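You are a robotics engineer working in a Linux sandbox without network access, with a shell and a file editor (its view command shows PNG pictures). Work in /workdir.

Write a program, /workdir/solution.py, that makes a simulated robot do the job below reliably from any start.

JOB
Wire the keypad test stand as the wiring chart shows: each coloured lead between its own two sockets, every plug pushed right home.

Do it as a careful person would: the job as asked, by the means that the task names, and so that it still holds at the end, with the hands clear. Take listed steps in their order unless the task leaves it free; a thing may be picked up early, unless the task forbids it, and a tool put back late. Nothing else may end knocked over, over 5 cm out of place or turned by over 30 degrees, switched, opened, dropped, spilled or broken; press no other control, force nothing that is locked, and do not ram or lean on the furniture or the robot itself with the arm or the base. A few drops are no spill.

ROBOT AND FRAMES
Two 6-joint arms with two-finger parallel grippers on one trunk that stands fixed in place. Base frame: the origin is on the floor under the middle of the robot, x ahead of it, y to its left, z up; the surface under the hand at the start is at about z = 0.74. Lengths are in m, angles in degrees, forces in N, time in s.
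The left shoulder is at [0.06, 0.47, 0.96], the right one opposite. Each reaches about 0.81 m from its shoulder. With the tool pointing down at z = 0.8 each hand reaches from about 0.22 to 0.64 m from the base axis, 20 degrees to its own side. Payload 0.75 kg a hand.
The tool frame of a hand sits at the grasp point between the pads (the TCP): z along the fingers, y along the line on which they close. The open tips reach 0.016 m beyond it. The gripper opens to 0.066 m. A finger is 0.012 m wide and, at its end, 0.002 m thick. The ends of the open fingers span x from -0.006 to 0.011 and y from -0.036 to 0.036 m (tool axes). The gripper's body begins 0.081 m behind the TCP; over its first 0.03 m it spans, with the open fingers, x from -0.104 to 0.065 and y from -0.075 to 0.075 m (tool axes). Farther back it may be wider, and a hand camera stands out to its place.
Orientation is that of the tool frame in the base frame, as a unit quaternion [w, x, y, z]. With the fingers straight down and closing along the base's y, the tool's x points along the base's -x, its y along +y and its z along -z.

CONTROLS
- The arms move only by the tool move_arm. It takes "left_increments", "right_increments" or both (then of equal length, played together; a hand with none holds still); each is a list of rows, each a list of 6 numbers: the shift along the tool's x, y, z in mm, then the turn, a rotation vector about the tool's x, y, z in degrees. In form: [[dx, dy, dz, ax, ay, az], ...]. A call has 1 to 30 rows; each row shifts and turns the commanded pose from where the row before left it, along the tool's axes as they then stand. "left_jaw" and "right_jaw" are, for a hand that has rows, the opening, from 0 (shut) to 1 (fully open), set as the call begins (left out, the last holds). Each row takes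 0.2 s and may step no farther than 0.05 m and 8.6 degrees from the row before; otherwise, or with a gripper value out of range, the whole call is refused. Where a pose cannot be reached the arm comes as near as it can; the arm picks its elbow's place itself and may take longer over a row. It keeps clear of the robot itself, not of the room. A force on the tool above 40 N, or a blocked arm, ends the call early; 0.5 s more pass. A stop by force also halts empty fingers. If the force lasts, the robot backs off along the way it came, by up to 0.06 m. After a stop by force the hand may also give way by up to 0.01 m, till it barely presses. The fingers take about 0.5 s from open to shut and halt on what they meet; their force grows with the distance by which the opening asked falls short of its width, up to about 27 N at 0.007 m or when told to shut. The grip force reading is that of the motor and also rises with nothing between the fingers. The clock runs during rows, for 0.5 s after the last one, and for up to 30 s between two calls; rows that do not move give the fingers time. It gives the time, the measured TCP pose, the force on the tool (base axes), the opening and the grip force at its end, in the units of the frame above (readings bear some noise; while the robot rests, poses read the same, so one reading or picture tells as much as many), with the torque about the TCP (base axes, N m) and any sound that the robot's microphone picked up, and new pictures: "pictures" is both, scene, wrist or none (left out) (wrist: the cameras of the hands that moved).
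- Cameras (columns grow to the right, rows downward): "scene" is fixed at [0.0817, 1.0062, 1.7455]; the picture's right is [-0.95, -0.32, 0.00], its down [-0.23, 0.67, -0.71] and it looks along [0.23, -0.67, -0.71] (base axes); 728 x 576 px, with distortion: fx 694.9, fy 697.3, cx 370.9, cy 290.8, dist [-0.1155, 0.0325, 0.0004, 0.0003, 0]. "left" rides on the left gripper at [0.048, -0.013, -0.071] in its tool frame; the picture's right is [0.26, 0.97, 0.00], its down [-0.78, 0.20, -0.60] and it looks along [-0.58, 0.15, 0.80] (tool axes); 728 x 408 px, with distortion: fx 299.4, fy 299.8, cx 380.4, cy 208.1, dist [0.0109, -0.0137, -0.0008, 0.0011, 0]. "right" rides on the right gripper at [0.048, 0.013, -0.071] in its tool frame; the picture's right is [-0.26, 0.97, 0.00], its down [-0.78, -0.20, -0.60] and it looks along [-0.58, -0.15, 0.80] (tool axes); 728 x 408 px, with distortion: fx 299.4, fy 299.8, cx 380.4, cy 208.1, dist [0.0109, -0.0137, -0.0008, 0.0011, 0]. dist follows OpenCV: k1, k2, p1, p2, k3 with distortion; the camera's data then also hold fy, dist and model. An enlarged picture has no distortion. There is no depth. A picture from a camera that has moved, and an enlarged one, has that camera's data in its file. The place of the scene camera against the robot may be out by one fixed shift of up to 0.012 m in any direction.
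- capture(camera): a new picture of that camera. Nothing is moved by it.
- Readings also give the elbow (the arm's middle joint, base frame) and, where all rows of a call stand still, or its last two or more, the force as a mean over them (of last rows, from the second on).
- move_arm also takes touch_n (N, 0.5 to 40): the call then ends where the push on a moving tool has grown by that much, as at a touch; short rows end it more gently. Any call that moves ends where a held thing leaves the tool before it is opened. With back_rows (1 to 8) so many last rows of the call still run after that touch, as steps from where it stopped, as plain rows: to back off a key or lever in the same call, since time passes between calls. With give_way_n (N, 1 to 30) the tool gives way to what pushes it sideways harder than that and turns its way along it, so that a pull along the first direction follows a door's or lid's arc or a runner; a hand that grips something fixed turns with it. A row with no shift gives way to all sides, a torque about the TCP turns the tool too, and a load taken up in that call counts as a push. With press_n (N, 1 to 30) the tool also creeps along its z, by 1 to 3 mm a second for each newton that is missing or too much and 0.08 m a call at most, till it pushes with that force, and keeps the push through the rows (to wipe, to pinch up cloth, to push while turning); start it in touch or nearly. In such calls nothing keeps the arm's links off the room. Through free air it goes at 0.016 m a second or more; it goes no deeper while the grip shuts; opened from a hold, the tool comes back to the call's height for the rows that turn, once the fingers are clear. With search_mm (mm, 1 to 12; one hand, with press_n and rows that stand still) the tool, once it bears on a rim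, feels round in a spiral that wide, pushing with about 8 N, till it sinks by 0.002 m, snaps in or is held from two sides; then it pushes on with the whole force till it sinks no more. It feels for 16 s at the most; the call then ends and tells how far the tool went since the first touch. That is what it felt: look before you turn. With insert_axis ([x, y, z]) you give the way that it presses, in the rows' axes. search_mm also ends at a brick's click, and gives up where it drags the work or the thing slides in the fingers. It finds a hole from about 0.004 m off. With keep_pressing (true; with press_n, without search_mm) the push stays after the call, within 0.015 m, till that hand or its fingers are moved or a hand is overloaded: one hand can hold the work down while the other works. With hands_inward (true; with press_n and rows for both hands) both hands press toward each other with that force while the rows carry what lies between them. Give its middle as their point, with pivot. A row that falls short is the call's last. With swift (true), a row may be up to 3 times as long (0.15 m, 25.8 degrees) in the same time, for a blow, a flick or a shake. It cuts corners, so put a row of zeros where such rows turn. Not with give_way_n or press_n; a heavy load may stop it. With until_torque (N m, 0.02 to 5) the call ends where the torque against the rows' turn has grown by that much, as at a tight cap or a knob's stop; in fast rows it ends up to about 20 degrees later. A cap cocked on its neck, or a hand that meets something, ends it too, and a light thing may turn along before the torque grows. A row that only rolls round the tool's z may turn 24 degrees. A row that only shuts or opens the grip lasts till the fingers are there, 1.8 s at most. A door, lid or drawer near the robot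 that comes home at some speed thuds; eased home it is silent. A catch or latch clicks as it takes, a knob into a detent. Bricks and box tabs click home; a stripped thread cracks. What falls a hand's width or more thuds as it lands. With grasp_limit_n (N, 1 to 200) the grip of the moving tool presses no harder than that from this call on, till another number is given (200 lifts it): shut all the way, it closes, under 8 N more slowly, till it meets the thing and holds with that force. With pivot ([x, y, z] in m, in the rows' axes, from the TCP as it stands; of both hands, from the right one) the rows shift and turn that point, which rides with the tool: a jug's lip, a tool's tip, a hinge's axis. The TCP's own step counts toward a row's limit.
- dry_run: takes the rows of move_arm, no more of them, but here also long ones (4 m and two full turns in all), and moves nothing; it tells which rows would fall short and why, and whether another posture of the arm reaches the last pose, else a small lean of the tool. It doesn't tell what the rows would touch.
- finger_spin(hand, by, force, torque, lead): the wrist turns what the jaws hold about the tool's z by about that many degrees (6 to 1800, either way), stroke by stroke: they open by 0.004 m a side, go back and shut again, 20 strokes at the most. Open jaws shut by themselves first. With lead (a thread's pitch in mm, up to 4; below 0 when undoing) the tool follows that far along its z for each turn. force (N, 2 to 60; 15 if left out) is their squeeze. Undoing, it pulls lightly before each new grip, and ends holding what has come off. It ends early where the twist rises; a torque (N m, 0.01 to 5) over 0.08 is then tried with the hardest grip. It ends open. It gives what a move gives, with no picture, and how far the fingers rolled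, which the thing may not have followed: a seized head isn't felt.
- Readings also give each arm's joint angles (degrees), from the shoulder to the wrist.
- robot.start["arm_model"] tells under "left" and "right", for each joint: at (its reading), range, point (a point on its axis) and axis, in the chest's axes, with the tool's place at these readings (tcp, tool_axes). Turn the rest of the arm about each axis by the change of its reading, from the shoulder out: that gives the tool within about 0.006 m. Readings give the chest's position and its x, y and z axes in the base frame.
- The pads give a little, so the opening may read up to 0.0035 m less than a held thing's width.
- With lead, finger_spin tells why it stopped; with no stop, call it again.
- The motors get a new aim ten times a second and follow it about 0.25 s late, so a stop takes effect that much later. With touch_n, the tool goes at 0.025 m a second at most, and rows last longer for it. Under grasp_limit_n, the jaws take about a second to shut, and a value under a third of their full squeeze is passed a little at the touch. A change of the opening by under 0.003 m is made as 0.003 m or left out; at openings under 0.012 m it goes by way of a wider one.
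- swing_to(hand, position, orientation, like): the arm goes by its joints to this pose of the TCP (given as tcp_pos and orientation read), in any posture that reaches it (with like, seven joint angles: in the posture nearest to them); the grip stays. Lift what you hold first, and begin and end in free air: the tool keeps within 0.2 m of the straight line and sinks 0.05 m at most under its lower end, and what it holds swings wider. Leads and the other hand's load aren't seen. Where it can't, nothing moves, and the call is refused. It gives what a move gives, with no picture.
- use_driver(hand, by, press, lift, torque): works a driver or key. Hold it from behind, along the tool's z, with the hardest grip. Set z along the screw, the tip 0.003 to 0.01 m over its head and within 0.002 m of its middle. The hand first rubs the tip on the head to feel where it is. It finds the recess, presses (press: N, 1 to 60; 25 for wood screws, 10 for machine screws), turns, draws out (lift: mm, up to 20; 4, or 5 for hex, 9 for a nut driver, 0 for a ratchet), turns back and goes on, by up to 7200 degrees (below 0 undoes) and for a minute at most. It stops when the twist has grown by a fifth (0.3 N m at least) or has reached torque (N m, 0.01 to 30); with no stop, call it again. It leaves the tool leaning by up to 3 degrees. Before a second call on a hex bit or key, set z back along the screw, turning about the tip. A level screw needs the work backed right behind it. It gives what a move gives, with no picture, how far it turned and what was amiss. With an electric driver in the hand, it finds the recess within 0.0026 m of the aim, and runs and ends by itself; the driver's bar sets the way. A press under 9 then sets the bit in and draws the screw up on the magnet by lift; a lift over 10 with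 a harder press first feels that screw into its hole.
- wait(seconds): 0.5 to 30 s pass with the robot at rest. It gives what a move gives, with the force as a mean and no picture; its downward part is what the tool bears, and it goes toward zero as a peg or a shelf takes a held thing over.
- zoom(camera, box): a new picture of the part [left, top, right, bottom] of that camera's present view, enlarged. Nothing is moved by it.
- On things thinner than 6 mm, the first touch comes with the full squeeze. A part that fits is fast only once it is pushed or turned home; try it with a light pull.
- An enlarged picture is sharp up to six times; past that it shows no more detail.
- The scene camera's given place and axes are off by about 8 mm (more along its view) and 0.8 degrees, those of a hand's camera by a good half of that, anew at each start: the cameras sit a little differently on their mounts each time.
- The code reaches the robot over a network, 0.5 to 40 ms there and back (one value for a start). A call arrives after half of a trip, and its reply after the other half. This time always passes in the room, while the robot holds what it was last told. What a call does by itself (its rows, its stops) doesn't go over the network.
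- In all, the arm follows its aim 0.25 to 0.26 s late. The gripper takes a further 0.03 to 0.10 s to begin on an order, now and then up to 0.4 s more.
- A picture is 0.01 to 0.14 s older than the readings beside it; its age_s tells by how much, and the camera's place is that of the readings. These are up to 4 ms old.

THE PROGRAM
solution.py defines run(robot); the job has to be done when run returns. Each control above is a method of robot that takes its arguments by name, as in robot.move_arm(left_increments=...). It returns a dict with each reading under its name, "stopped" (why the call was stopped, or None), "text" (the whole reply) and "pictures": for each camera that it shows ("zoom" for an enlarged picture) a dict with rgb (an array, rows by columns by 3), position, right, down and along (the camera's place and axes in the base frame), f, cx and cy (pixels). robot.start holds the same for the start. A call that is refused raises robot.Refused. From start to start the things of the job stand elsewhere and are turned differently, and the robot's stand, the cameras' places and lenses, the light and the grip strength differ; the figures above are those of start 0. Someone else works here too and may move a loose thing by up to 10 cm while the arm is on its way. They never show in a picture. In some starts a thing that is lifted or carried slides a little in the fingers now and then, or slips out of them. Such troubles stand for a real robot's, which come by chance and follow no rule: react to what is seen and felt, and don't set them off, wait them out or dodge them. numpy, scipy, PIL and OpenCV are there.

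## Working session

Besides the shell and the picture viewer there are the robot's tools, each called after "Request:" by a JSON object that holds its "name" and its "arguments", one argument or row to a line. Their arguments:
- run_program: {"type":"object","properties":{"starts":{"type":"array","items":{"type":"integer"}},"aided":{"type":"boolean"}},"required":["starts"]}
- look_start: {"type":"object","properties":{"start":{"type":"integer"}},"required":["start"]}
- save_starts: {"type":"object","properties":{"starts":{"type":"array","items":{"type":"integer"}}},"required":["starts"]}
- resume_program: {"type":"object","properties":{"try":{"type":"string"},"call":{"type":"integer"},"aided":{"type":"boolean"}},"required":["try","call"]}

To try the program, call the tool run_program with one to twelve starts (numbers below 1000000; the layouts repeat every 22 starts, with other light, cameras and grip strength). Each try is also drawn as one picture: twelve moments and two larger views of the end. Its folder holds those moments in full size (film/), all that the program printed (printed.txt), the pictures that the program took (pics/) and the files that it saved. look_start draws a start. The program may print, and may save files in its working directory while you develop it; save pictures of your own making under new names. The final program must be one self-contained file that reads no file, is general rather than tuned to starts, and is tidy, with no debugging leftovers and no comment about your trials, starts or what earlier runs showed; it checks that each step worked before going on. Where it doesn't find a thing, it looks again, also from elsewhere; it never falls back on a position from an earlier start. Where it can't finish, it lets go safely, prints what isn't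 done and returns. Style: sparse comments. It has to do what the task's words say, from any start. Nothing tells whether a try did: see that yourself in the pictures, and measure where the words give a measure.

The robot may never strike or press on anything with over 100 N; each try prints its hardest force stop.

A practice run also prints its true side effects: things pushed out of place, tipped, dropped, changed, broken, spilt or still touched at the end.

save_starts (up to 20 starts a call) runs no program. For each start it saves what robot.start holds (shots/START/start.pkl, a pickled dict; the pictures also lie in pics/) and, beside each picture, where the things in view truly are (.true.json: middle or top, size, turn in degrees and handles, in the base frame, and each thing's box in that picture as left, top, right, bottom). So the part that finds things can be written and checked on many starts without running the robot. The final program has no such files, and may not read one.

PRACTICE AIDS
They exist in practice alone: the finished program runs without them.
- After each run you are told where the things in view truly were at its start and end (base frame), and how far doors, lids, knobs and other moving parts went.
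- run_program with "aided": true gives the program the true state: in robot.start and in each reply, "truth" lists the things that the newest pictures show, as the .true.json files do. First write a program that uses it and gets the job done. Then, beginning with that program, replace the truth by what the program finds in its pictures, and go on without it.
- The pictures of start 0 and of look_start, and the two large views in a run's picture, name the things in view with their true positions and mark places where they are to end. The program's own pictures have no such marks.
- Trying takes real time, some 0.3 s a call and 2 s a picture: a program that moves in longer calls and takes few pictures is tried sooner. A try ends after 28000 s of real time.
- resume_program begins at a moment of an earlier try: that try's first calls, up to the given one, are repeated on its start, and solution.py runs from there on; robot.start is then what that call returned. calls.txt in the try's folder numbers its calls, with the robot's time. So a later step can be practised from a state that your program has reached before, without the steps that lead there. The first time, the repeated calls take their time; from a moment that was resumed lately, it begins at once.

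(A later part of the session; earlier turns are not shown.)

```bash
cd /workdir; ls; ls dev tmp runs; cat dev/vis.py
```

```text
dev
pics
runs
shots
solution.py
start0
tmp
dev:
arm.py
base.py
dbg.py
vis.py

runs:
002_start1
004_start0
005_start0
005_start14
005_start16
005_start7
006_start6
006_start7

tmp:
V.pkl
a.png
an1.py
an10.py
an11.py
an12.py
an13.py
an14.py
an2.py
an3.py
an4.py
an5.py
an6.py
an7.py
an8.py
an9.py
b.png
c.png
plugfits.pkl
sc0.png
sc1.png
sc2.png
sc3.png
sh.py
sheet.py
t1.py
zdata.pkl
zposes.pkl
import numpy as np, cv2
from scipy.ndimage import map_coordinates, maximum_filter
from scipy.optimize import least_squares
from scipy.spatial.transform import Rotation

TABLE = 0.74
PITCH = 0.042
SOCKET_Y = np.array([0.232, 0.190, 0.148, 0.084, 0.042, 0, -0.042, -0.084, -0.148, -0.190, -0.232])
SOCKET_Z = 0.035
R_HOLE, R_DISC = 0.0026, 0.00794

def rotv(v):
    return Rotation.from_rotvec(v).as_matrix()

def unit(v):
    v = np.asarray(v, float)
    return v / np.linalg.norm(v, axis=-1, keepdims=True)

class Cam:
    def __init__(self, pic, R=None, p=None):
        self.pic, self.rgb = pic, pic['rgb']
        self.R = np.stack([pic['right'], pic['down'], pic['along']], 1) if R is None else R
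        self.p = np.array(pic['position'], float) if p is None else p
        self.f = np.array([pic['f'], pic.get('fy', pic['f'])])
        self.c = np.array([pic['cx'], pic['cy']])
        self.dist = pic.get('dist')

    def at(self, R, p):
        return Cam(self.pic, R, p)

    def moved(self, x, about):
        D = rotv(x[3:6])
        return self.at(D @ self.R, about + D @ (self.p - about) + x[:3])

    def px(self, P):
        d = (np.asarray(P) - self.p) @ self.R
        z = np.maximum(d[..., 2], 1e-3)
        x, y = d[..., 0] / z, d[..., 1] / z
        if self.dist is not None:
            k1, k2, p1, p2, _ = self.dist
            r2 = np.minimum(x * x + y * y, 2.5)
            g = 1 + k1 * r2 + k2 * r2 * r2
            x, y = x * g + 2 * p1 * x * y + p2 * (r2 + 2 * x * x), y * g + p1 * (r2 + 2 * y * y) + 2 * p2 * x * y
        return np.stack([x, y], -1) * self.f + self.c

    def ray(self, uv):
        n = (np.asarray(uv, float) - self.c) / self.f
        if self.dist is not None:
            n = cv2.undistortPoints(n.reshape(-1, 1, 2), np.eye(3), np.array(self.dist)).reshape(n.shape)
        return unit(np.concatenate([n, np.ones(n.shape[:-1] + (1,))], -1) @ self.R.T)

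    def sees(self, P, margin=0):
        u = self.px(P)
        h, w = self.rgb.shape[:2]
        return (u[..., 0] > margin) & (u[..., 0] < w - 1 - margin) & (u[..., 1] > margin) & (u[..., 1] < h - 1 - margin)

    def warp(self, img, P, fill=0):
        u = self.px(P).astype(np.float32)
        return cv2.remap(img, u[..., 0], u[..., 1], cv2.INTER_LINEAR, borderValue=fill)

def sample(img, uv):
    return map_coordinates(img, [uv[..., 1], uv[..., 0]], order=1, cval=np.nan)

def brightness(rgb, blur=0.7):
    return cv2.GaussianBlur(np.log(rgb.max(2).astype(np.float32) + 12), (0, 0), blur)

def socket_template(res, blur, outside):
    n = int(R_DISC * 1.3 / res)
    k = (np.arange(4 * (2 * n + 1)) - (4 * n + 1.5)) * res / 4
    r = np.hypot(k[:, None], k[None])
    t = np.where(r > R_DISC + 0.0006, outside, 0.) + (abs(r - R_HOLE) < 0.0003) + (abs(r - R_DISC - 0.0003) < 0.0003)
    return cv2.GaussianBlur(cv2.resize(t.astype(np.float32), (2 * n + 1,) * 2, interpolation=cv2.INTER_AREA), (0, 0), blur / res)

def socket_score(img, res, blur, scales):
    best = np.zeros(img.shape, np.float32)
    for s in scales:
        for outside in (0.4, 1.2):
            t = socket_template(res / s, blur / s, outside)
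            n = len(t) // 2
            best[n:-n, n:-n] = np.maximum(best[n:-n, n:-n], cv2.matchTemplate(img, t, cv2.TM_CCOEFF_NORMED))
    return best

def find_sockets(cam):
    res = 0.0009
    Y, Z = np.meshgrid(cam.p[1] + np.arange(0.45, -0.45, -res), np.arange(0.88, 0.66, -res))
    P = np.stack([np.full(Y.shape, 0.49), Y, Z], -1)
    img = cam.warp(brightness(cam.rgb, 0.4), P)
    score = socket_score(img, res, 0.0009, (0.76, 0.87, 1, 1.15, 1.32)) * cam.sees(P, 8)
    i, j = np.nonzero((score == maximum_filter(score, 11)) & (score > 0.55))
    k = np.argsort(-score[i, j])[:60]
    i, j = i[k], j[k]
    pts, val = P[i, j][:, 1:], score[i, j]
    found = {}
    for a in range(len(pts)):
        for b in range(len(pts)):
            d = pts[a] - pts[b]
            if not (0.65 < d[0] / PITCH < 1.45 and abs(d[1]) < 0.35 * d[0]):
                continue
            for s in (3, 4, 5, 6):
                got = {s: a, s + 1: b}
                for t in sorted(range(11), key=lambda t: abs(t - s - 0.5))[2:]:
                    near = sorted(got, key=lambda m: abs(m - t))[:3]
                    line = np.polyfit(SOCKET_Y[near], pts[[got[m] for m in near]], 1)
                    e = np.linalg.norm((pts - (line[0] * SOCKET_Y[t] + line[1])) * [1, 1.7], axis=1)
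                    if e.min() < 0.005 + 0.03 * abs(SOCKET_Y[t] - SOCKET_Y[near[0]]):
                        got[t] = int(e.argmin())
                found[tuple(sorted(got.items()))] = val[list(got.values())].sum()
    if not found:
        return {}
    return {t: cam.px(P[i[m], j[m]]) for t, m in max(found, key=found.get)}

def ring_points(cam, centres, half, usable=None, radii=(R_HOLE, R_DISC)):
    g = brightness(cam.rgb)
    a = np.arange(48) * np.pi / 24
    out_dir = np.stack([0 * a, np.cos(a), np.sin(a)], 1)
    uv, which, ring = [], [], []
    for n, c in enumerate(centres):
        px = np.linalg.norm(c - cam.p) / cam.f[0]
        step = min(0.0001, px / 2)
        for k, r in enumerate(radii):
            t = r + np.arange(-half, half, step)
            prof = sample(g, cam.px(c + out_dir[:, None] * t[None, :, None]))
            ok = np.isfinite(prof).all(1)
            prof = np.nan_to_num(prof)
            w = max(2, int(round((max(0.0006, 1.5 * px) if k == 0 else max(0.0002, 0.7 * px)) / step)))
            w = min(w, len(t) // 2 - 2)
            mid, lo, hi = prof[:, w:-w], prof[:, :-2 * w], prof[:, 2 * w:]
            s = cv2.GaussianBlur(mid - (lo + hi) / 2 - abs(hi - lo) / 4 if k == 0 else np.exp(hi - lo.min(1, keepdims=True)) - np.exp(lo - lo.min(1, keepdims=True)), (5, 1), 1)
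            j = s.argmax(1)
            ok &= (s.max(1) > (0.12 if k == 0 else 0.3)) & (j > 0) & (j < s.shape[1] - 1)
            j = np.clip(j, 1, s.shape[1] - 2)
            l, m, h = (s[np.arange(48), j + d] for d in (-1, 0, 1))
            found = cam.px(c + out_dir * (t[j + w] + step * (h - l) / np.maximum(2 * (2 * m - l - h), 1e-9))[:, None])
            if usable is not None:
                ok &= sample(usable, found) > 0.5
            uv.append(found[ok]); which += [n] * ok.sum(); ring += [k] * ok.sum()
    return np.vstack(uv), np.array(which, int), np.array(ring, int)

def ring_radius(cam, uv, centres):
    d = cam.ray(uv)
    hit = cam.p + d * ((centres[:, 0] - cam.p[0]) / d[:, 0])[:, None]
    return np.linalg.norm(hit - centres, axis=1)

HUES = {'red': (2, 13), 'yellow': (47, 13), 'green': (138, 26), 'blue': (219, 17)}
BODY_R, BODY_L, PIN_L = 0.0065, 0.0331, 0.0136
PLUG = {'body': [(0, 0.00545), (-0.001, BODY_R), (0.001 - BODY_L, BODY_R), (-BODY_L, 0.00545)],
        'pin': [(0, 0.0018), (PIN_L - 0.0017, 0.0018), (PIN_L, 0.001)],
        'sleeve': [(-BODY_L, 0.004), (-BODY_L - 0.01, 0.0028)]}

def colour_mask(rgb, colour, px_per_mm):
    if colour == 'black':
        g = brightness(rgb)
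        k = int(24 * px_per_mm) | 1
        depth = cv2.morphologyEx(g, cv2.MORPH_BLACKHAT, np.ones((k, k), np.uint8))
        sat = cv2.cvtColor(cv2.GaussianBlur(rgb, (0, 0), 1), cv2.COLOR_RGB2HSV)[..., 1] / 255
        return (np.clip((depth - 0.25) / 0.3, 0, 1) * np.clip((0.55 - sat) / 0.15, 0, 1)).astype(np.float32)
    hsv = cv2.cvtColor(cv2.GaussianBlur(rgb.astype(np.float32), (0, 0), 0.6), cv2.COLOR_RGB2HSV)
    hue, width = HUES[colour]
    off = abs((hsv[..., 0] - hue + 180) % 360 - 180)
    return np.clip((width - off) / 5 + 1, 0, 1) * np.clip((hsv[..., 1] - 0.3) / 0.15, 0, 1) * (hsv[..., 2] > 22)

def table_grid(x0, x1, y0, y1, res=0.001, z=TABLE + BODY_R):
    X, Y = np.meshgrid(np.arange(x0, x1, res), np.arange(y0, y1, res), indexing='ij')
    return np.stack([X, Y, np.full(X.shape, z)], -1)

def plug_templates():
    k = np.arange(-36, 37) * 0.001
    out = []
    for a in np.radians(np.arange(0, 360, 5)):
        s = k[:, None] * np.cos(a) + k[None] * np.sin(a)
        w = abs(k[None] * np.cos(a) - k[:, None] * np.sin(a))
        parts = [(1.0, (abs(s) < 0.015) & (w < 0.0058)), (-0.7, (abs(s) < 0.015) & (w > 0.009) & (w < 0.012)),
                 (-0.45, (s > 0.020) & (s < 0.027) & (w < 0.006)), (0.25, (s < -0.018) & (s > -0.029) & (w < 0.0025)),
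                 (-0.3, (s < -0.021) & (s > -0.029) & (w > 0.0055) & (w < 0.009))]
        out.append((a, sum(g * m / m.sum() for g, m in parts).astype(np.float32)))
    return out

TEMPLATES = plug_templates()

def find_plugs(cam, colour, grid, usable=None):
    known = cam.sees(grid, 1)
    if usable is not None:
        known &= cam.warp(usable, grid) > 0.5
    top = cam.warp(cam.rgb, grid)
    top[~known] = 0
    m = colour_mask(top, colour, 1)
    core = cv2.morphologyEx(((m > 0.5) & known).astype(np.uint8), cv2.MORPH_OPEN, cv2.getStructuringElement(cv2.MORPH_ELLIPSE, (9, 9)))
    m = np.pad(np.where(known, m, 0.35).astype(np.float32), 60, constant_values=0.35)
    n, _, stats, _ = cv2.connectedComponentsWithStats(core)
    found = []
    for x, y, w, h, area in stats[1:]:
        if area > 1600:
            continue
        crop = m[y + 16:y + h + 104, x + 16:x + w + 104]
        score = np.array([cv2.matchTemplate(crop, t, cv2.TM_CCORR) for _, t in TEMPLATES])
        for _ in range(2):
            k, i, j = np.unravel_index(score.argmax(), score.shape)
            a = TEMPLATES[k][0]
            found.append((float(score[k, i, j]), grid[0, 0] + np.array([y - 8 + i, x - 8 + j, 0]) * 0.001, np.array([np.cos(a), np.sin(a), 0])))
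            score[:, max(0, i - 11):i + 12, max(0, j - 11):j + 12] = 0
    kept = []
    for f in sorted(found, key=lambda f: -f[0]):
        if f[0] > 0.62 and all(abs((f[1] - k[1]) @ k[2]) > 0.028 or abs(np.cross(f[1] - k[1], k[2])[2]) > 0.011 for k in kept):
            kept.append(f)
    return kept

def frame(axis):
    side = unit(np.cross([0.01, 0.02, 1], axis))
    return np.stack([axis, side, np.cross(axis, side)], 1)

def outline(cam, origin, axes, profile, spacing):
    a = np.arange(72) * np.pi / 36
    local = np.vstack([np.stack([np.full(72, s), r * np.cos(a), r * np.sin(a)], 1) for s, r in profile])
    uv = cam.px(origin + local @ axes.T)
    hull = cv2.convexHull(uv.astype(np.float32), returnPoints=False)[:, 0]
    hull = np.r_[hull, hull[0]]
    seg = np.diff(uv[hull], axis=0)
    run = np.r_[0, np.cumsum(np.linalg.norm(seg, axis=1))]
    at = np.arange(spacing / 2, run[-1], spacing)
    k = np.searchsorted(run, at) - 1
    w = ((at - run[k]) / (run[k + 1] - run[k]))[:, None]
    return local[hull[k]] * (1 - w) + local[hull[k + 1]] * w, unit(seg[k][:, ::-1] * [1, -1]), uv[hull[:-1]].astype(np.float32)

def plug_edges(cam, img, mask, origin, axis, reach, usable, parts=PLUG):
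    axes = frame(axis)
    scale = cam.f[0] / ((origin - cam.p) @ cam.R[:, 2])
    lines = {k: outline(cam, origin, axes, v, max(2., scale * (0.0003 if k == 'pin' else 0.0006))) for k, v in parts.items()}
    out = []
    for name, (local, normal, _) in lines.items():
        uv = cam.px(origin + local @ axes.T)
        ok = np.array([all(cv2.pointPolygonTest(v[2], tuple(u), True) < -0.0005 * scale for k, v in lines.items() if k != name) for u in uv])
        half = max(2., min(reach, 0.0012 if name == 'pin' else 1) * scale)
        t = np.arange(-half - 3, half + 3.01, 0.5)
        Q = uv[:, None] + normal[:, None] * t[None, :, None]
        prof = np.nan_to_num(np.stack([sample(img[..., c], Q) for c in range(3)], -1))
        s = np.linalg.norm(prof[:, 8:-4] - prof[:, 4:-8], axis=2)
        if name != 'pin':
            own = np.nan_to_num(sample(mask, Q))
            s *= np.clip(own[:, :-12] - own[:, 12:], 0, 1) > 0.25
        j = (s * np.exp(-0.5 * (t[6:-6] / half) ** 2)).argmax(1)
        rows = np.arange(len(j))
        ok &= (s[rows, j] > 9) & (j > 0) & (j < s.shape[1] - 1)
        j = np.clip(j, 1, s.shape[1] - 2)
        l, m, h = (s[rows, j + d] for d in (-1, 0, 1))
        hit = uv + normal * (t[j + 6] + np.clip(0.5 * (h - l) / np.maximum(2 * (2 * m - l - h), 1e-6), -0.5, 0.5))[:, None]
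        ok &= np.isfinite(sample(mask, hit + 3 * normal))
        if usable is not None:
            ok &= sample(usable, hit) > 0.5
        out.append((local[ok], normal[ok], hit[ok], np.full(ok.sum(), list(PLUG).index(name))))
    return [np.concatenate(v) for v in zip(*out)] + [axes, scale]

def fit_plug(cam, colour, origin, axis, prior, usable=None, reaches=(0.004, 0.003, 0.002, 0.001, 0.0006)):
    img = cv2.GaussianBlur(cam.rgb.astype(np.float32), (0, 0), 0.8)
    mask = colour_mask(cam.rgb, colour, 0.001 * cam.f[0] / ((origin - cam.p) @ cam.R[:, 2]))
    for reach in reaches:
        parts = {k: v for k, v in PLUG.items() if k != 'pin'}
        local, normal, hit, part, axes, scale = plug_edges(cam, img, mask, origin, axis, reach, usable, parts)
        if len(local) < 15:
            return None
        pose = lambda x: (origin + x[:3] * 0.001, rotv(axes[:, 1:] @ x[3:] * 0.03) @ axes)
        noise = max(0.5, reach * scale / 6)

        def errors(x):
            o, A = pose(x)
            return ((cam.px(o + local @ A.T) - hit) * normal).sum(1)

        def cost(x):
            e = errors(x) / noise
            o, A = pose(x)
            return np.r_[np.sign(e) * np.sqrt(np.log1p(e * e)), prior(o, A[:, 0])]
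        r = least_squares(cost, np.zeros(5), max_nfev=15)
        origin, axis = pose(r.x)[0], pose(r.x)[1][:, 0]
    good = abs(errors(r.x)) < max(1.2, 0.0002 * scale)
    return dict(origin=origin, axis=axis, good=good, part=part, hit=hit, local=local, err=errors(r.x), scale=scale, cov=np.linalg.pinv(r.jac.T @ r.jac))
```

```bash
cd /workdir; cat dev/arm.py; cat dev/dbg.py; cat solution.py | tail -120
```

```text
JOINTS = [0, 1, 3, 4, 5, 6]
STILL = [[0.0] * 6]
TIP_X, TIP_Z = 0.0025, 0.016

def turn(axis, deg):
    return Rotation.from_euler(axis, deg, degrees=True).as_matrix()

def rotation_vector(R):
    return Rotation.from_matrix(R).as_rotvec()

def tool_axes(yaw=0, tilt=0, roll=0):
    return turn('z', yaw) @ turn('x', roll) @ turn('y', -tilt) @ np.diag([-1., 1, -1])

def finger_corners(opening, side, up=0.03):
    k = up / 0.03
    c = np.array([[0.0075, 0, 0], [0.0075, 0.0016, 0], [-0.0025, 0, 0], [-0.0025, 0.0016, 0],
                  [0.0075 + 0.0059 * k, 0.0016 + 0.0136 * k, -up], [-0.0025 - 0.0103 * k, 0.0028 * k, -up],
                  [-0.0025 - 0.0103 * k, 0.0016 + 0.0136 * k, -up], [0.0075 + 0.0059 * k, 0.0028 * k, -up]])
    return (c + [0, opening / 2, TIP_Z]) * [1, side, 1]

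class Arm:
    def __init__(self, robot, name):
        self.robot, self.name = robot, name
        self.side = 1 if name == 'left' else -1
        m, chest = robot.start['arm_model'][name], np.array(robot.start['chest position'])
        self.q0, self.limits = np.radians(m['at'])[JOINTS], np.radians(m['range'])[JOINTS]
        self.points, self.axes = np.array(m['point'])[JOINTS] + chest, unit(np.array(m['axis'])[JOINTS])
        self.p0, self.R0 = np.array(m['tcp']) + chest, Rotation.from_matrix(np.array(m['tool_axes']).T).as_matrix()
        self.offset = np.zeros(6)
        self.lag = np.radians([[-0.3, -1.0, -0.4, -0.2, -0.2, -0.2], [0.3, 0.2, 0.6, 0.2, 0.2, 0.2]])
        self.read(robot.start)
        self.aim = self.q.copy()
        cam, (p, R, _) = Cam(robot.start['pictures'][name]), self.fk(self.q)
        self.mount_R, self.mount_p = Rotation.from_matrix(R.T @ cam.R).as_matrix(), R.T @ (cam.p - p)
        self.lens = robot.start['pictures'][name]

    def fk(self, q):
        R, t, axes, points = np.eye(3), np.zeros(3), [], []
        for a, p, Rj in zip(self.axes, self.points, rotv(self.axes * (q - self.q0)[:, None])):
            axes.append(R @ a)
            points.append(R @ p + t)
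            t, R = t + R @ (p - Rj @ p), R @ Rj
        tcp = R @ self.p0 + t
        return tcp, R @ self.R0, np.vstack([np.cross(axes, tcp - np.array(points)).T, np.transpose(axes)])

    def ik(self, p, R, q):
        weight = np.array([1, 1, 1, 0.2, 0.2, 0.2])
        for _ in range(40):
            at, axes, J = self.fk(q)
            e = np.r_[p - at, rotation_vector(R @ axes.T)] * weight
            if abs(e).max() < 2e-6:
                break
            J = J * weight[:, None]
            d = np.linalg.solve(J.T @ J + 1e-5 * np.eye(6), J.T @ e)
            q = np.clip(q + d * min(1, 0.4 / abs(d).max()), *self.limits.T)
        return q, np.linalg.norm(e)

    def read(self, reply):
        self.reply = reply
        w, x, y, z = reply[self.name + '_orientation']
        self.q = self.ik(np.array(reply[self.name + '_tcp_pos']), Rotation.from_quat([x, y, z, w]).as_matrix(),
                         np.radians(reply[self.name + '_joint angles'])[JOINTS])[0]
        self.opening, self.force = reply[self.name + '_opening'], np.array(reply[self.name + '_contact_force'])

    def pose(self, q=None):
        return self.fk((self.q if q is None else q) + self.offset)[:2]

    def joints(self, p, R, near=None):
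        return self.ik(p, R, (self.q if near is None else near) + self.offset)[0] - self.offset

    def camera(self, pic=None, q=None):
        p, R = self.pose(q)
        return Cam(pic or self.lens, R @ self.mount_R, p + R @ self.mount_p)

    def in_hand(self, pic):
        return Cam(pic, self.mount_R, self.mount_p)

    def unhidden(self, pic, grow=2):
        free = np.ones(pic['rgb'].shape[:2], np.uint8)
        for side in (1, -1):
            uv = self.in_hand(pic).px(finger_corners(self.opening, side, 0.06))
            cv2.fillConvexPoly(free, cv2.convexHull(np.clip(uv, -9000, 9000).round().astype(np.int32)), 0)
        return cv2.erode(free, np.ones((2 * grow + 1,) * 2, np.uint8)).astype(np.float32)

    def rows(self, goals, step):
        out = []
        for goal in goals:
            (p, R, _), (p1, R1, _) = self.fk(self.aim), self.fk(goal)
            w = rotation_vector(R.T @ R1)
            n = int(max(1, np.ceil(np.linalg.norm(p1 - p) / step), np.ceil(np.linalg.norm(w) / 0.14)))
            out += [np.r_[(R @ rotv(w * i / n)).T @ (p1 - p) * 1000 / n, np.degrees(w) / n].tolist() for i in range(n)]
            self.aim = goal
        return out

    def send(self, rows, jaw=None, look=False, **options):
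        for i in range(0, len(rows), 30):
            args = {self.name + '_increments': rows[i:i + 30], **options}
            if jaw is not None:
                args[self.name + '_jaw'] = float(np.clip(jaw / 0.066, 0, 1))
            if look and i + 30 >= len(rows):
                args['pictures'] = 'wrist'
            self.read(self.robot.move_arm(**args))
            if self.reply['stopped']:
                say('stopped', self.reply['stopped'])
                self.aim = self.q.copy()
                break
        return self.reply.get('pictures', {}).get(self.name)

    def move(self, *poses, step=0.035, **options):
        goals, before = [], self.q
        for p, R in poses:
            before = goals[-1] if goals else self.q
            goals.append(self.joints(p, R, before))
        return self.move_joints(goals, step, before, **options)

    def move_joints(self, goals, step, before, **options):
        way = goals[-1] - before
        lead = self.lag.mean(0) + np.clip(way / 0.001, -1, 1) * (self.lag[1] - self.lag[0]) / 2
        start, last_aim = self.q, self.aim
        pic = self.send(self.rows([g + self.lag.mean(0) for g in goals[:-1]] + [goals[-1] + lead], step), **options)
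        moved = self.q - start
        say(self.name, 't %.1f' % self.reply['t'], 'way', np.round(np.degrees(way), 2), 'err', np.round(np.degrees(self.q - goals[-1]), 2), 'lag', np.round(np.degrees(self.aim - self.q), 2),
            'mm', np.round((self.fk(self.q)[0] - self.fk(goals[-1])[0]) * 1000, 1), 'F', self.force, 'open', self.opening)
        return pic

    def zoom(self, centre, width):
        width = float(np.clip(width, 122, 720))
        size = np.array([width, width * 408 / 728])
        corner = np.clip(centre - size / 2, 0, [728, 408] - size)
        return self.robot.zoom(camera=self.name, box=[int(round(v)) for v in (*corner, *(corner + size))])['pictures']['zoom']

    def finger_edges(self, cam):
        uv, normal = [], []
        for side in (1, -1):
            c = finger_corners(self.opening, side, 0.024)
            for a, b, n in ((4, 1, 24), (1, 0, 2), (0, 2, 12), (2, 5, 18)):
                u = cam.px(c[a] + (c[b] - c[a]) * np.linspace(0.1, 0.9, n)[:, None])
                uv.append(u)
                normal.append(np.tile(side * unit(u[-1] - u[0])[::-1] * [-1, 1], (n, 1)))
        return np.vstack(uv), np.vstack(normal)

    def calibrate_mount(self, pic):
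        cam, g = self.in_hand(pic), brightness(pic['rgb'])
        uv, normal = self.finger_edges(cam)
        dark = cv2.GaussianBlur(cv2.morphologyEx(g, cv2.MORPH_CLOSE, np.ones((7, 7), np.uint8)), (0, 0), 2)

        def contrast(shift):
            u = self.finger_edges(cam.at(cam.R, cam.p + shift))[0]
            return np.nan_to_num(np.minimum(sample(dark, u + 7 * normal) - sample(dark, u - 7 * normal), 0.8)).mean()
        steps = np.arange(-5, 6) * 0.003
        shift = max((cam.R @ [a, b, c] for a in np.arange(-8, 9) * 0.0017 for b in np.arange(-8, 9) * 0.0017 for c in steps[::2] * 1.1), key=contrast)
        x = np.r_[shift, 0, 0, 0]
        for half in (16, 10, 5, 3):
            uv, normal = self.finger_edges(cam.moved(x, cam.p))
            t = np.arange(-half, half + 0.1, 0.25)
            prof = np.exp(sample(g, uv[:, None] + normal[:, None] * t[:, None]))
            rise = np.nan_to_num(prof[:, 4:] - prof[:, :-4])
            hit, ok = uv + normal * t[rise.argmax(1) + 2, None], rise.max(1) > 7

            def errors(x):
                u, n = self.finger_edges(cam.moved(x, cam.p))
                return np.r_[((u - hit) * n).sum(1)[ok], x[3:] * 60]
            r = least_squares(errors, x, loss='cauchy', f_scale=max(0.6, half / 5), x_scale=[0.001] * 3 + [0.01] * 3)
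            x = r.x
        say('mount', self.name, x[:3] * 1000, np.degrees(x[3:]), (abs(r.fun) < 1.2).sum(), len(uv))
        if (abs(r.fun) < 1.2).sum() < 0.6 * len(uv):
            return False
        cam = cam.moved(x, cam.p)
        self.mount_R, self.mount_p = cam.R, cam.p
        return True

import pickle, time, os, traceback
np.set_printoptions(precision=4, suppress=True, linewidth=220)
def say(*a):
    with open('say.txt', 'a') as f: print(*a, file=f)
class Spy:
    def __init__(s, robot): s.r = robot; s.start = robot.start; s.Refused = robot.Refused; s.n = 0; s.log = []
    def __getattr__(s, name):
        def call(**kw):
            r = getattr(s.r, name)(**kw); s.n += 1
            s.log.append((s.n, name, kw, {k: ({c: {a: b for a, b in p.items() if a != 'rgb'} for c, p in v.items()} if k == 'pictures' else v) for k, v in r.items()}))
            for c, p in r.get('pictures', {}).items(): p['n'] = s.n
            extra = [l for l in r['text'].split('\n') if l and not l.startswith(('left', 'right', 'chest', 't:', 'pictures')) and 'times; it has' not in l]
            if extra: say('  #%d' % s.n, name, extra)
            return r
        return call
    def dump(s): pickle.dump(s.log, open('calls.pkl', 'wb'))
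def keep(name, obj):
    os.makedirs('k', exist_ok=True); pickle.dump(obj, open('k/%s.pkl' % name, 'wb'))
import numpy as np, cv2, pickle, time
from scipy.spatial.transform import Rotation as Rot
np.set_printoptions(precision=4, suppress=True, linewidth=150)
R0 = np.diag([-1., 1., -1.])
def rot(ax, deg): return Rot.from_euler(ax, deg, degrees=True).as_matrix()
def toolR(yaw=0, tilt=0, roll=0): return rot('z', yaw) @ rot('x', roll) @ rot('y', -tilt) @ R0
def quatR(q): return Rot.from_quat([q[1], q[2], q[3], q[0]]).as_matrix()
def rv(R): return Rot.from_matrix(R).as_rotvec(degrees=True)
class Bot:
    def __init__(s, robot):
        s.r = robot; s.last = robot.start; s.log = []
        s.cmd = {h: s.pose(h) for h in ('left', 'right')}
    def pose(s, h): return np.array(s.last[h + '_tcp_pos']), quatR(s.last[h + '_orientation'])
    def note(s, tag, r):
        s.log.append((tag, r))
        if 'left_tcp_pos' in r: s.last = r
        return r
    def rows(s, h, p, R, step=0.03, ang=7):
        p0, Ra = s.cmd[h]; p = np.array(p, float)
        w = rv(Ra.T @ R)
        n = int(max(1, np.ceil(np.linalg.norm(p - p0) / step), np.ceil(np.linalg.norm(w) / ang)))
        out = []
        for i in range(n):
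            Ri = Ra @ Rot.from_rotvec(w * i / n, degrees=True).as_matrix()
            out.append(list(Ri.T @ (p - p0) / n * 1000) + list(w / n))
        s.cmd[h] = (p, R)
        return [[float(v) for v in r] for r in out]
    def go(s, h, p, R=None, jaw=None, step=0.03, rest=0, tag='', quiet=False, **kw):
        if R is None: R = s.cmd[h][1]
        a = {h + '_increments': s.rows(h, p, R, step) + [[0.] * 6] * rest}
        if jaw is not None: a[h + '_jaw'] = jaw
        t0 = time.time()
        r = s.note(tag, s.r.move_arm(**a, **kw))
        q, Q = s.pose(h)
        if not quiet: say(tag, h, 'cmd', np.array(p), 'err mm', np.round((q - p) * 1000, 1), 'deg', np.round(rv(Q @ R.T), 1), 'F', r[h + '_contact_force'], 'open', r[h + '_opening'], r[h+'_grasp_force'], r['stopped'], 't', r['t'], 'real %.1f' % (time.time() - t0))
        return r
    def cap(s, c, tag=''): return s.note(tag, s.r.capture(camera=c))
    def zoom(s, c, box, tag=''): return s.note(tag, s.r.zoom(camera=c, box=[int(v) for v in box]))
    def save(s): pickle.dump(s.log, open('log.pkl', 'wb'))
USE = [0, 1, 3, 4, 5, 6]
def axis_rot(a, t):
    K = np.array([[0, -a[2], a[1]], [a[2], 0, -a[0]], [-a[1], a[0], 0]])
    return np.eye(3) + np.sin(t) * K + (1 - np.cos(t)) * K @ K
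class Kin:
    def __init__(s, start, h):
        m = start['arm_model'][h]; c = np.array(start['chest position'])
        s.q0 = np.radians(m['at'])[USE]; s.lim = np.radians(m['range'])[USE]
        s.pts = np.array(m['point'])[USE] + c; ax = np.array(m['axis'])[USE]
        s.ax = ax / np.linalg.norm(ax, axis=1)[:, None]
        s.p0 = np.array(m['tcp']) + c
        U, _, V = np.linalg.svd(np.array(m['tool_axes']).T); s.R0 = U @ V
    def fk(s, q):
        R = np.eye(3); t = np.zeros(3); A = []; P = []
        for a, p, d in zip(s.ax, s.pts, q - s.q0):
            A.append(R @ a); P.append(R @ p + t)
            Rj = axis_rot(a, d); t = t + R @ (p - Rj @ p); R = R @ Rj
        tip = R @ s.p0 + t; A = np.array(A)
        return tip, R @ s.R0, np.vstack([np.cross(A, tip - np.array(P)).T, A.T])
    def ik(s, p, R, q):
        q = np.array(q, float)
        for _ in range(60):
            a, B, J = s.fk(q)
            e = np.r_[p - a, 0.2 * Rot.from_matrix(R @ B.T).as_rotvec()]
            if np.abs(e).max() < 1e-6: break
            J = J * np.array([1, 1, 1, .2, .2, .2])[:, None]
            d = np.linalg.solve(J.T @ J + 1e-5 * np.eye(6), J.T @ e)
            q = np.clip(q + d * min(1, 0.3 / np.abs(d).max()), s.lim[:, 0], s.lim[:, 1])
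        return q, np.linalg.norm(e)
def both(b, pl, Rl, pr, Rr, tag='', step=0.04, **kw):
    L = b.rows('left', pl, Rl, step); Rr_ = b.rows('right', pr, Rr, step)
    n = max(len(L), len(Rr_)); z = [[0.] * 6]
    t0 = time.time()
    r = b.note(tag, b.r.move_arm(left_increments=L + z * (n - len(L)), right_increments=Rr_ + z * (n - len(Rr_)), **kw))
    say(tag, r["t"], r['stopped'], 'real %.1f' % (time.time() - t0))
    return r
def project(c, P):
    d = np.atleast_2d(P) - c['position']
    z = d @ c['along']; x = d @ c['right'] / z; y = d @ c['down'] / z
    if 'dist' in c:
        k1, k2, p1, p2, k3 = c['dist']; r2 = x * x + y * y; g = 1 + k1 * r2 + k2 * r2 ** 2 + k3 * r2 ** 3
        x, y = x * g + 2 * p1 * x * y + p2 * (r2 + 2 * x * x), y * g + p1 * (r2 + 2 * y * y) + 2 * p2 * x * y
    return np.stack([c['cx'] + c['f'] * x, c['cy'] + c.get('fy', c['f']) * y], -1)
def say(*a):
    with open('say.txt', 'a') as f: print(*a, file=f)
def run(robot):
    b = Bot(robot)
    both(b, [0.40, 0.25, 0.98], toolR(-14, 45), [0.40, -0.05, 0.98], toolR(14, 45), 'A', pictures='both')
    for jaw in (1, 0.6, 0.2):
        both(b, [0.40, 0.25, 0.98], toolR(-14, 45), [0.40, -0.05, 0.98], toolR(14, 45), 'J', pictures='wrist', left_jaw=jaw, right_jaw=jaw)
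        for h in ('left', 'right'): b.zoom(h, [215, 80, 535, 260], 'Z' + h)
    sc = robot.start['pictures']['scene']
    u, v = project(sc, np.array([0.37, -0.05, 1.0]))[0]
    b.zoom('scene', [u - 70, max(0, v - 55), u + 70, max(0, v - 55) + 110], 'S')
    T = [t for t in robot.start['truth'] if t['name'] == 'red plug']
    c = np.array(max(T, key=lambda t: t['centre'][1])['centre']); yaw = T[0]['yaw'] + 90
    b.go('right', [0.33, -0.2, 1.0], toolR(0, 0))
    b.go('left', c + [0.03, 0, 0.06], toolR(yaw, -15), jaw=1, pictures='wrist', tag='top')
    u, v = project(b.last['pictures']['left'], c)[0]
    b.zoom('left', [u - 160, max(0, v - 90), u + 160, max(0, v - 90) + 180], 'P')
    b.go('left', c + [0, 0, 0.06], toolR(yaw + 70, 10), jaw=1, pictures='wrist', tag='side')
    u, v = project(b.last['pictures']['left'], c)[0]
    b.zoom('left', [u - 130, max(0, v - 73), u + 130, max(0, v - 73) + 146], 'P')
    b.go('left', c + [0, 0, 0.045], toolR(yaw, 20), jaw=0.45, pictures='wrist', tag='hover')
    b.save()
```

```bash
cd /workdir; cat tmp/an7.py; echo ------; cat tmp/an8.py; echo -----; cat tmp/sheet.py tmp/sh.py; python -c "
import json
d=json.load(open('shots/0/pics/000_scene.true.json'))
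print(json.dumps(d)[:2500])
"; ls shots/0/pics
```

```text
import sys,json; sys.path.insert(0,'dev'); sys.path.insert(0,'tmp')
from base import *
import vis; from vis import *
S=np.stack([0*SOCKET_Y,SOCKET_Y,0*SOCKET_Y+SOCKET_Z],1)
def pnp(cam,found):
    ids=list(found); uv=np.array([found[i] for i in ids]); d=cam.ray(uv); hit=cam.p+d*((TABLE+SOCKET_Z-cam.p[2])/d[:,2])[:,None]
    c0=cam.at(cam.R,cam.p-(hit.mean(0)-S[ids].mean(0)))
    r=least_squares(lambda x:np.r_[(c0.moved(x,S[5]).px(S[ids])-uv).ravel(),x[4]*100],np.zeros(6),loss='soft_l1')
    return c0.moved(r.x,S[5]),np.abs(r.fun).max()
if __name__=='__main__':
  data=[]
  for s in (0,7,14,16):
    log=pickle.load(open(f'runs/005_start{s}/log.pkl','rb')); C={}
    for tag,r in log:
        if tag in 'BCD':
            for h in ('left','right'):
                cam=Cam(r['pictures'][h]); f=find_sockets(cam)
                if len(f)<4: print(s,tag,h,'none'); continue
                c,e=pnp(cam,f); print(s,tag,h,list(f),'%.2f'%e,np.round(cam.p-c.p,3),end=' | ')
                if tag=='C': C[h]=c,e
        if tag[0]=='Z' and C[tag[1:]][1]<2:
            c=C[tag[1:]][0]; data.append(((s,tag[1:]),Cam(r['pictures']['zoom'],c.R,c.p)))
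    print()
  pickle.dump(data,open('tmp/zdata.pkl','wb'))
------
import sys,json; sys.path.insert(0,'dev'); sys.path.insert(0,'tmp')
from base import *
from vis import *
from an7 import S
data=pickle.load(open('tmp/zdata.pkl','rb')); out={}
for key in sorted({k for k,c in data}):
    cams=[c for k,c in data if k==key]; x=np.zeros(10); rad=np.array([R_HOLE,R_DISC])
    gap=np.array([1,1,1,0,0,0,0,0,-1,-1,-1.]); 
    def cen(x): return S+np.stack([0*gap,gap*x[8],abs(gap)*x[9]],1)
    for half in (0.0016,0.0012,0.001,0.001):
        O=[]
        for c in cams:
            cc=c.moved(x,S[5]); ids=np.nonzero(cc.sees(S,10))[0]
            if len(ids): uv,w,k=ring_points(cc,cen(x)[ids],half,radii=rad+x[6:8]); O.append((c,uv,ids[w],k))
        f=lambda x:np.concatenate([(ring_radius(c.moved(x,S[5]),uv,cen(x)[w])-(rad+x[6:8])[k])*1000 for c,uv,w,k in O])
        r=least_squares(f,x,loss='cauchy',f_scale=half*100,x_scale=[.001]*3+[.01]*3+[.001]*4); x=r.x
    k=np.concatenate([o[3] for o in O]); cov=np.linalg.inv(r.jac.T@r.jac)*0.1**2
    print(key,len(k),'med',np.median(abs(r.fun[k==0])).round(3),np.median(abs(r.fun[k==1])).round(3),'radii',(rad+x[6:8])*1000,'gap',x[8:]*1000,'rot',np.degrees(x[3:6]),'sd',np.degrees(np.sqrt(np.diag(cov))[4]).round(2))
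    c=cams[0].moved(x,S[5]); out[key]=(c.R,c.p)
    if key==(7,'right'):
        c,uv,w,k=O[1]; im=c.rgb.copy()
        for u in uv: im[int(round(u[1])),int(round(u[0]))]=(255,0,0)
        cv2.imwrite('tmp/a.png',cv2.resize(im[130:380,:,::-1],None,fx=2,fy=2,interpolation=cv2.INTER_NEAREST))
pickle.dump(out,open('tmp/zposes.pkl','wb'))
-----
import sys, pickle, cv2, numpy as np
def sheet(ims, cols, scale, out, labels=None):
    ims=[cv2.resize(i,None,fx=scale,fy=scale,interpolation=cv2.INTER_AREA) if scale!=1 else i.copy() for i in ims]
    h=max(i.shape[0] for i in ims); w=max(i.shape[1] for i in ims)
    rows=(len(ims)+cols-1)//cols
    S=np.zeros((rows*h,cols*w,3),np.uint8)
    for k,i in enumerate(ims):
        if labels: cv2.putText(i,str(labels[k]),(5,20),0,0.7,(255,0,255),2)
        S[k//cols*h:k//cols*h+i.shape[0],k%cols*w:k%cols*w+i.shape[1]]=i
    cv2.imwrite(out,S[:,:,::-1])
if __name__=='__main__':
    for g in range(4):
        ss=list(range(g*6,g*6+6))
        ims=[pickle.load(open(f'shots/{s}/start.pkl','rb'))['pictures']['scene']['rgb'] for s in ss]
        sheet(ims,3,0.9,f'tmp/sc{g}.png',ss)
import sys, cv2
sys.path.insert(0,'/workdir/tmp')
from sheet import sheet
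out, cols, scale = sys.argv[1], int(sys.argv[2]), float(sys.argv[3])
fs = sys.argv[4:]
sheet([cv2.imread(f)[:,:,::-1].copy() for f in fs], cols, scale, out, [f.split('/')[-1][:-4] for f in fs])
{"time_s": 0.0, "things": [{"name": "black test lead", "centre": [0.446, 0.431, 0.743], "corners": [[0.392, 0.451, 0.742], [0.411, 0.385, 0.742], [0.532, 0.406, 0.746], [0.51, 0.494, 0.746]], "top_z": 0.746, "box": [222, 402, 309, 456]}, {"name": "black plug", "centre": [0.536, 0.5, 0.746], "size": [0.013, 0.013, 0.057], "yaw": -76.0, "tilt": 90, "foot_top_z": [0.74, 0.753], "box": [190, 440, 223, 450]}, {"name": "black plug", "centre": [0.558, 0.413, 0.746], "size": [0.013, 0.013, 0.057], "yaw": -76.0, "tilt": 90, "foot_top_z": [0.74, 0.753], "box": [204, 396, 236, 406]}, {"name": "red test lead", "centre": [0.321, 0.253, 0.743], "corners": [[0.269, 0.236, 0.742], [0.379, 0.184, 0.746], [0.41, 0.268, 0.746], [0.296, 0.303, 0.742]], "top_z": 0.746, "box": [329, 334, 409, 397]}, {"name": "red plug", "centre": [0.435, 0.259, 0.746], "size": [0.013, 0.013, 0.057], "yaw": -110.0, "tilt": 90, "foot_top_z": [0.74, 0.753], "box": [307, 347, 330, 365]}, {"name": "red plug", "centre": [0.403, 0.174, 0.746], "size": [0.013, 0.013, 0.057], "yaw": -110.0, "tilt": 90, "foot_top_z": [0.74, 0.753], "box": [338, 320, 362, 336]}, {"name": "green test lead", "centre": [0.33, 0.057, 0.743], "corners": [[0.281, 0.088, 0.742], [0.287, 0.019, 0.742], [0.41, 0.015, 0.746], [0.407, 0.105, 0.746]], "top_z": 0.746, "box": [361, 272, 434, 316]}, {"name": "green plug", "centre": [0.433, 0.106, 0.746], "size": [0.013, 0.013, 0.057], "yaw": -88.0, "tilt": 90, "foot_top_z": [0.74, 0.753], "box": [334, 295, 362, 305]}, {"name": "green plug", "centre": [0.437, 0.016, 0.746], "size": [0.013, 0.013, 0.057], "yaw":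 -88.0, "tilt": 90, "foot_top_z": [0.74, 0.753], "box": [349, 265, 375, 274]}, {"name": "yellow test lead", "centre": [0.33, -0.1, 0.744], "corners": [[0.274, -0.09, 0.742], [0.286, -0.141, 0.744], [0.418, -0.115, 0.747], [0.392, -0.037, 0.746]], "top_z": 0.747, "box": [391, 232, 454, 262]}, {"name": "yellow plug", "centre": [0.417, -0.028, 0.746], "size": [0.013, 0.013, 0.057], "yaw": -71.0, "tilt": 90, "foot_top_z": [0.74, 0.753], "box": [364, 255, 391, 262]}, {"name": "yellow plug", "centre": [0.443, -0.108, 0.747], "size": [0.013, 0.013, 0.057], "yaw": -74.0, "tilt": 90, "foot_top_z": [0.739, 0.754], "box": [365, 229, 391, 235]}, {"name": "blue test lead", "centre": [0.38, -0.187, 0.743], "corners": [[0.326, -0.194, 0.742], [0.43, -0.262, 0.746], [0.47, -0.181, 0.746], [0.346, -0.136, 0.742]], "top_z": 0.746, "box": [378, 193, 440, 236]}, {"name": "blue plug", "centre": [0.494,
000_left.json
000_left.png
000_left.true.json
000_right.json
000_right.png
000_right.true.json
000_scene.json
000_scene.png
000_scene.true.json
```

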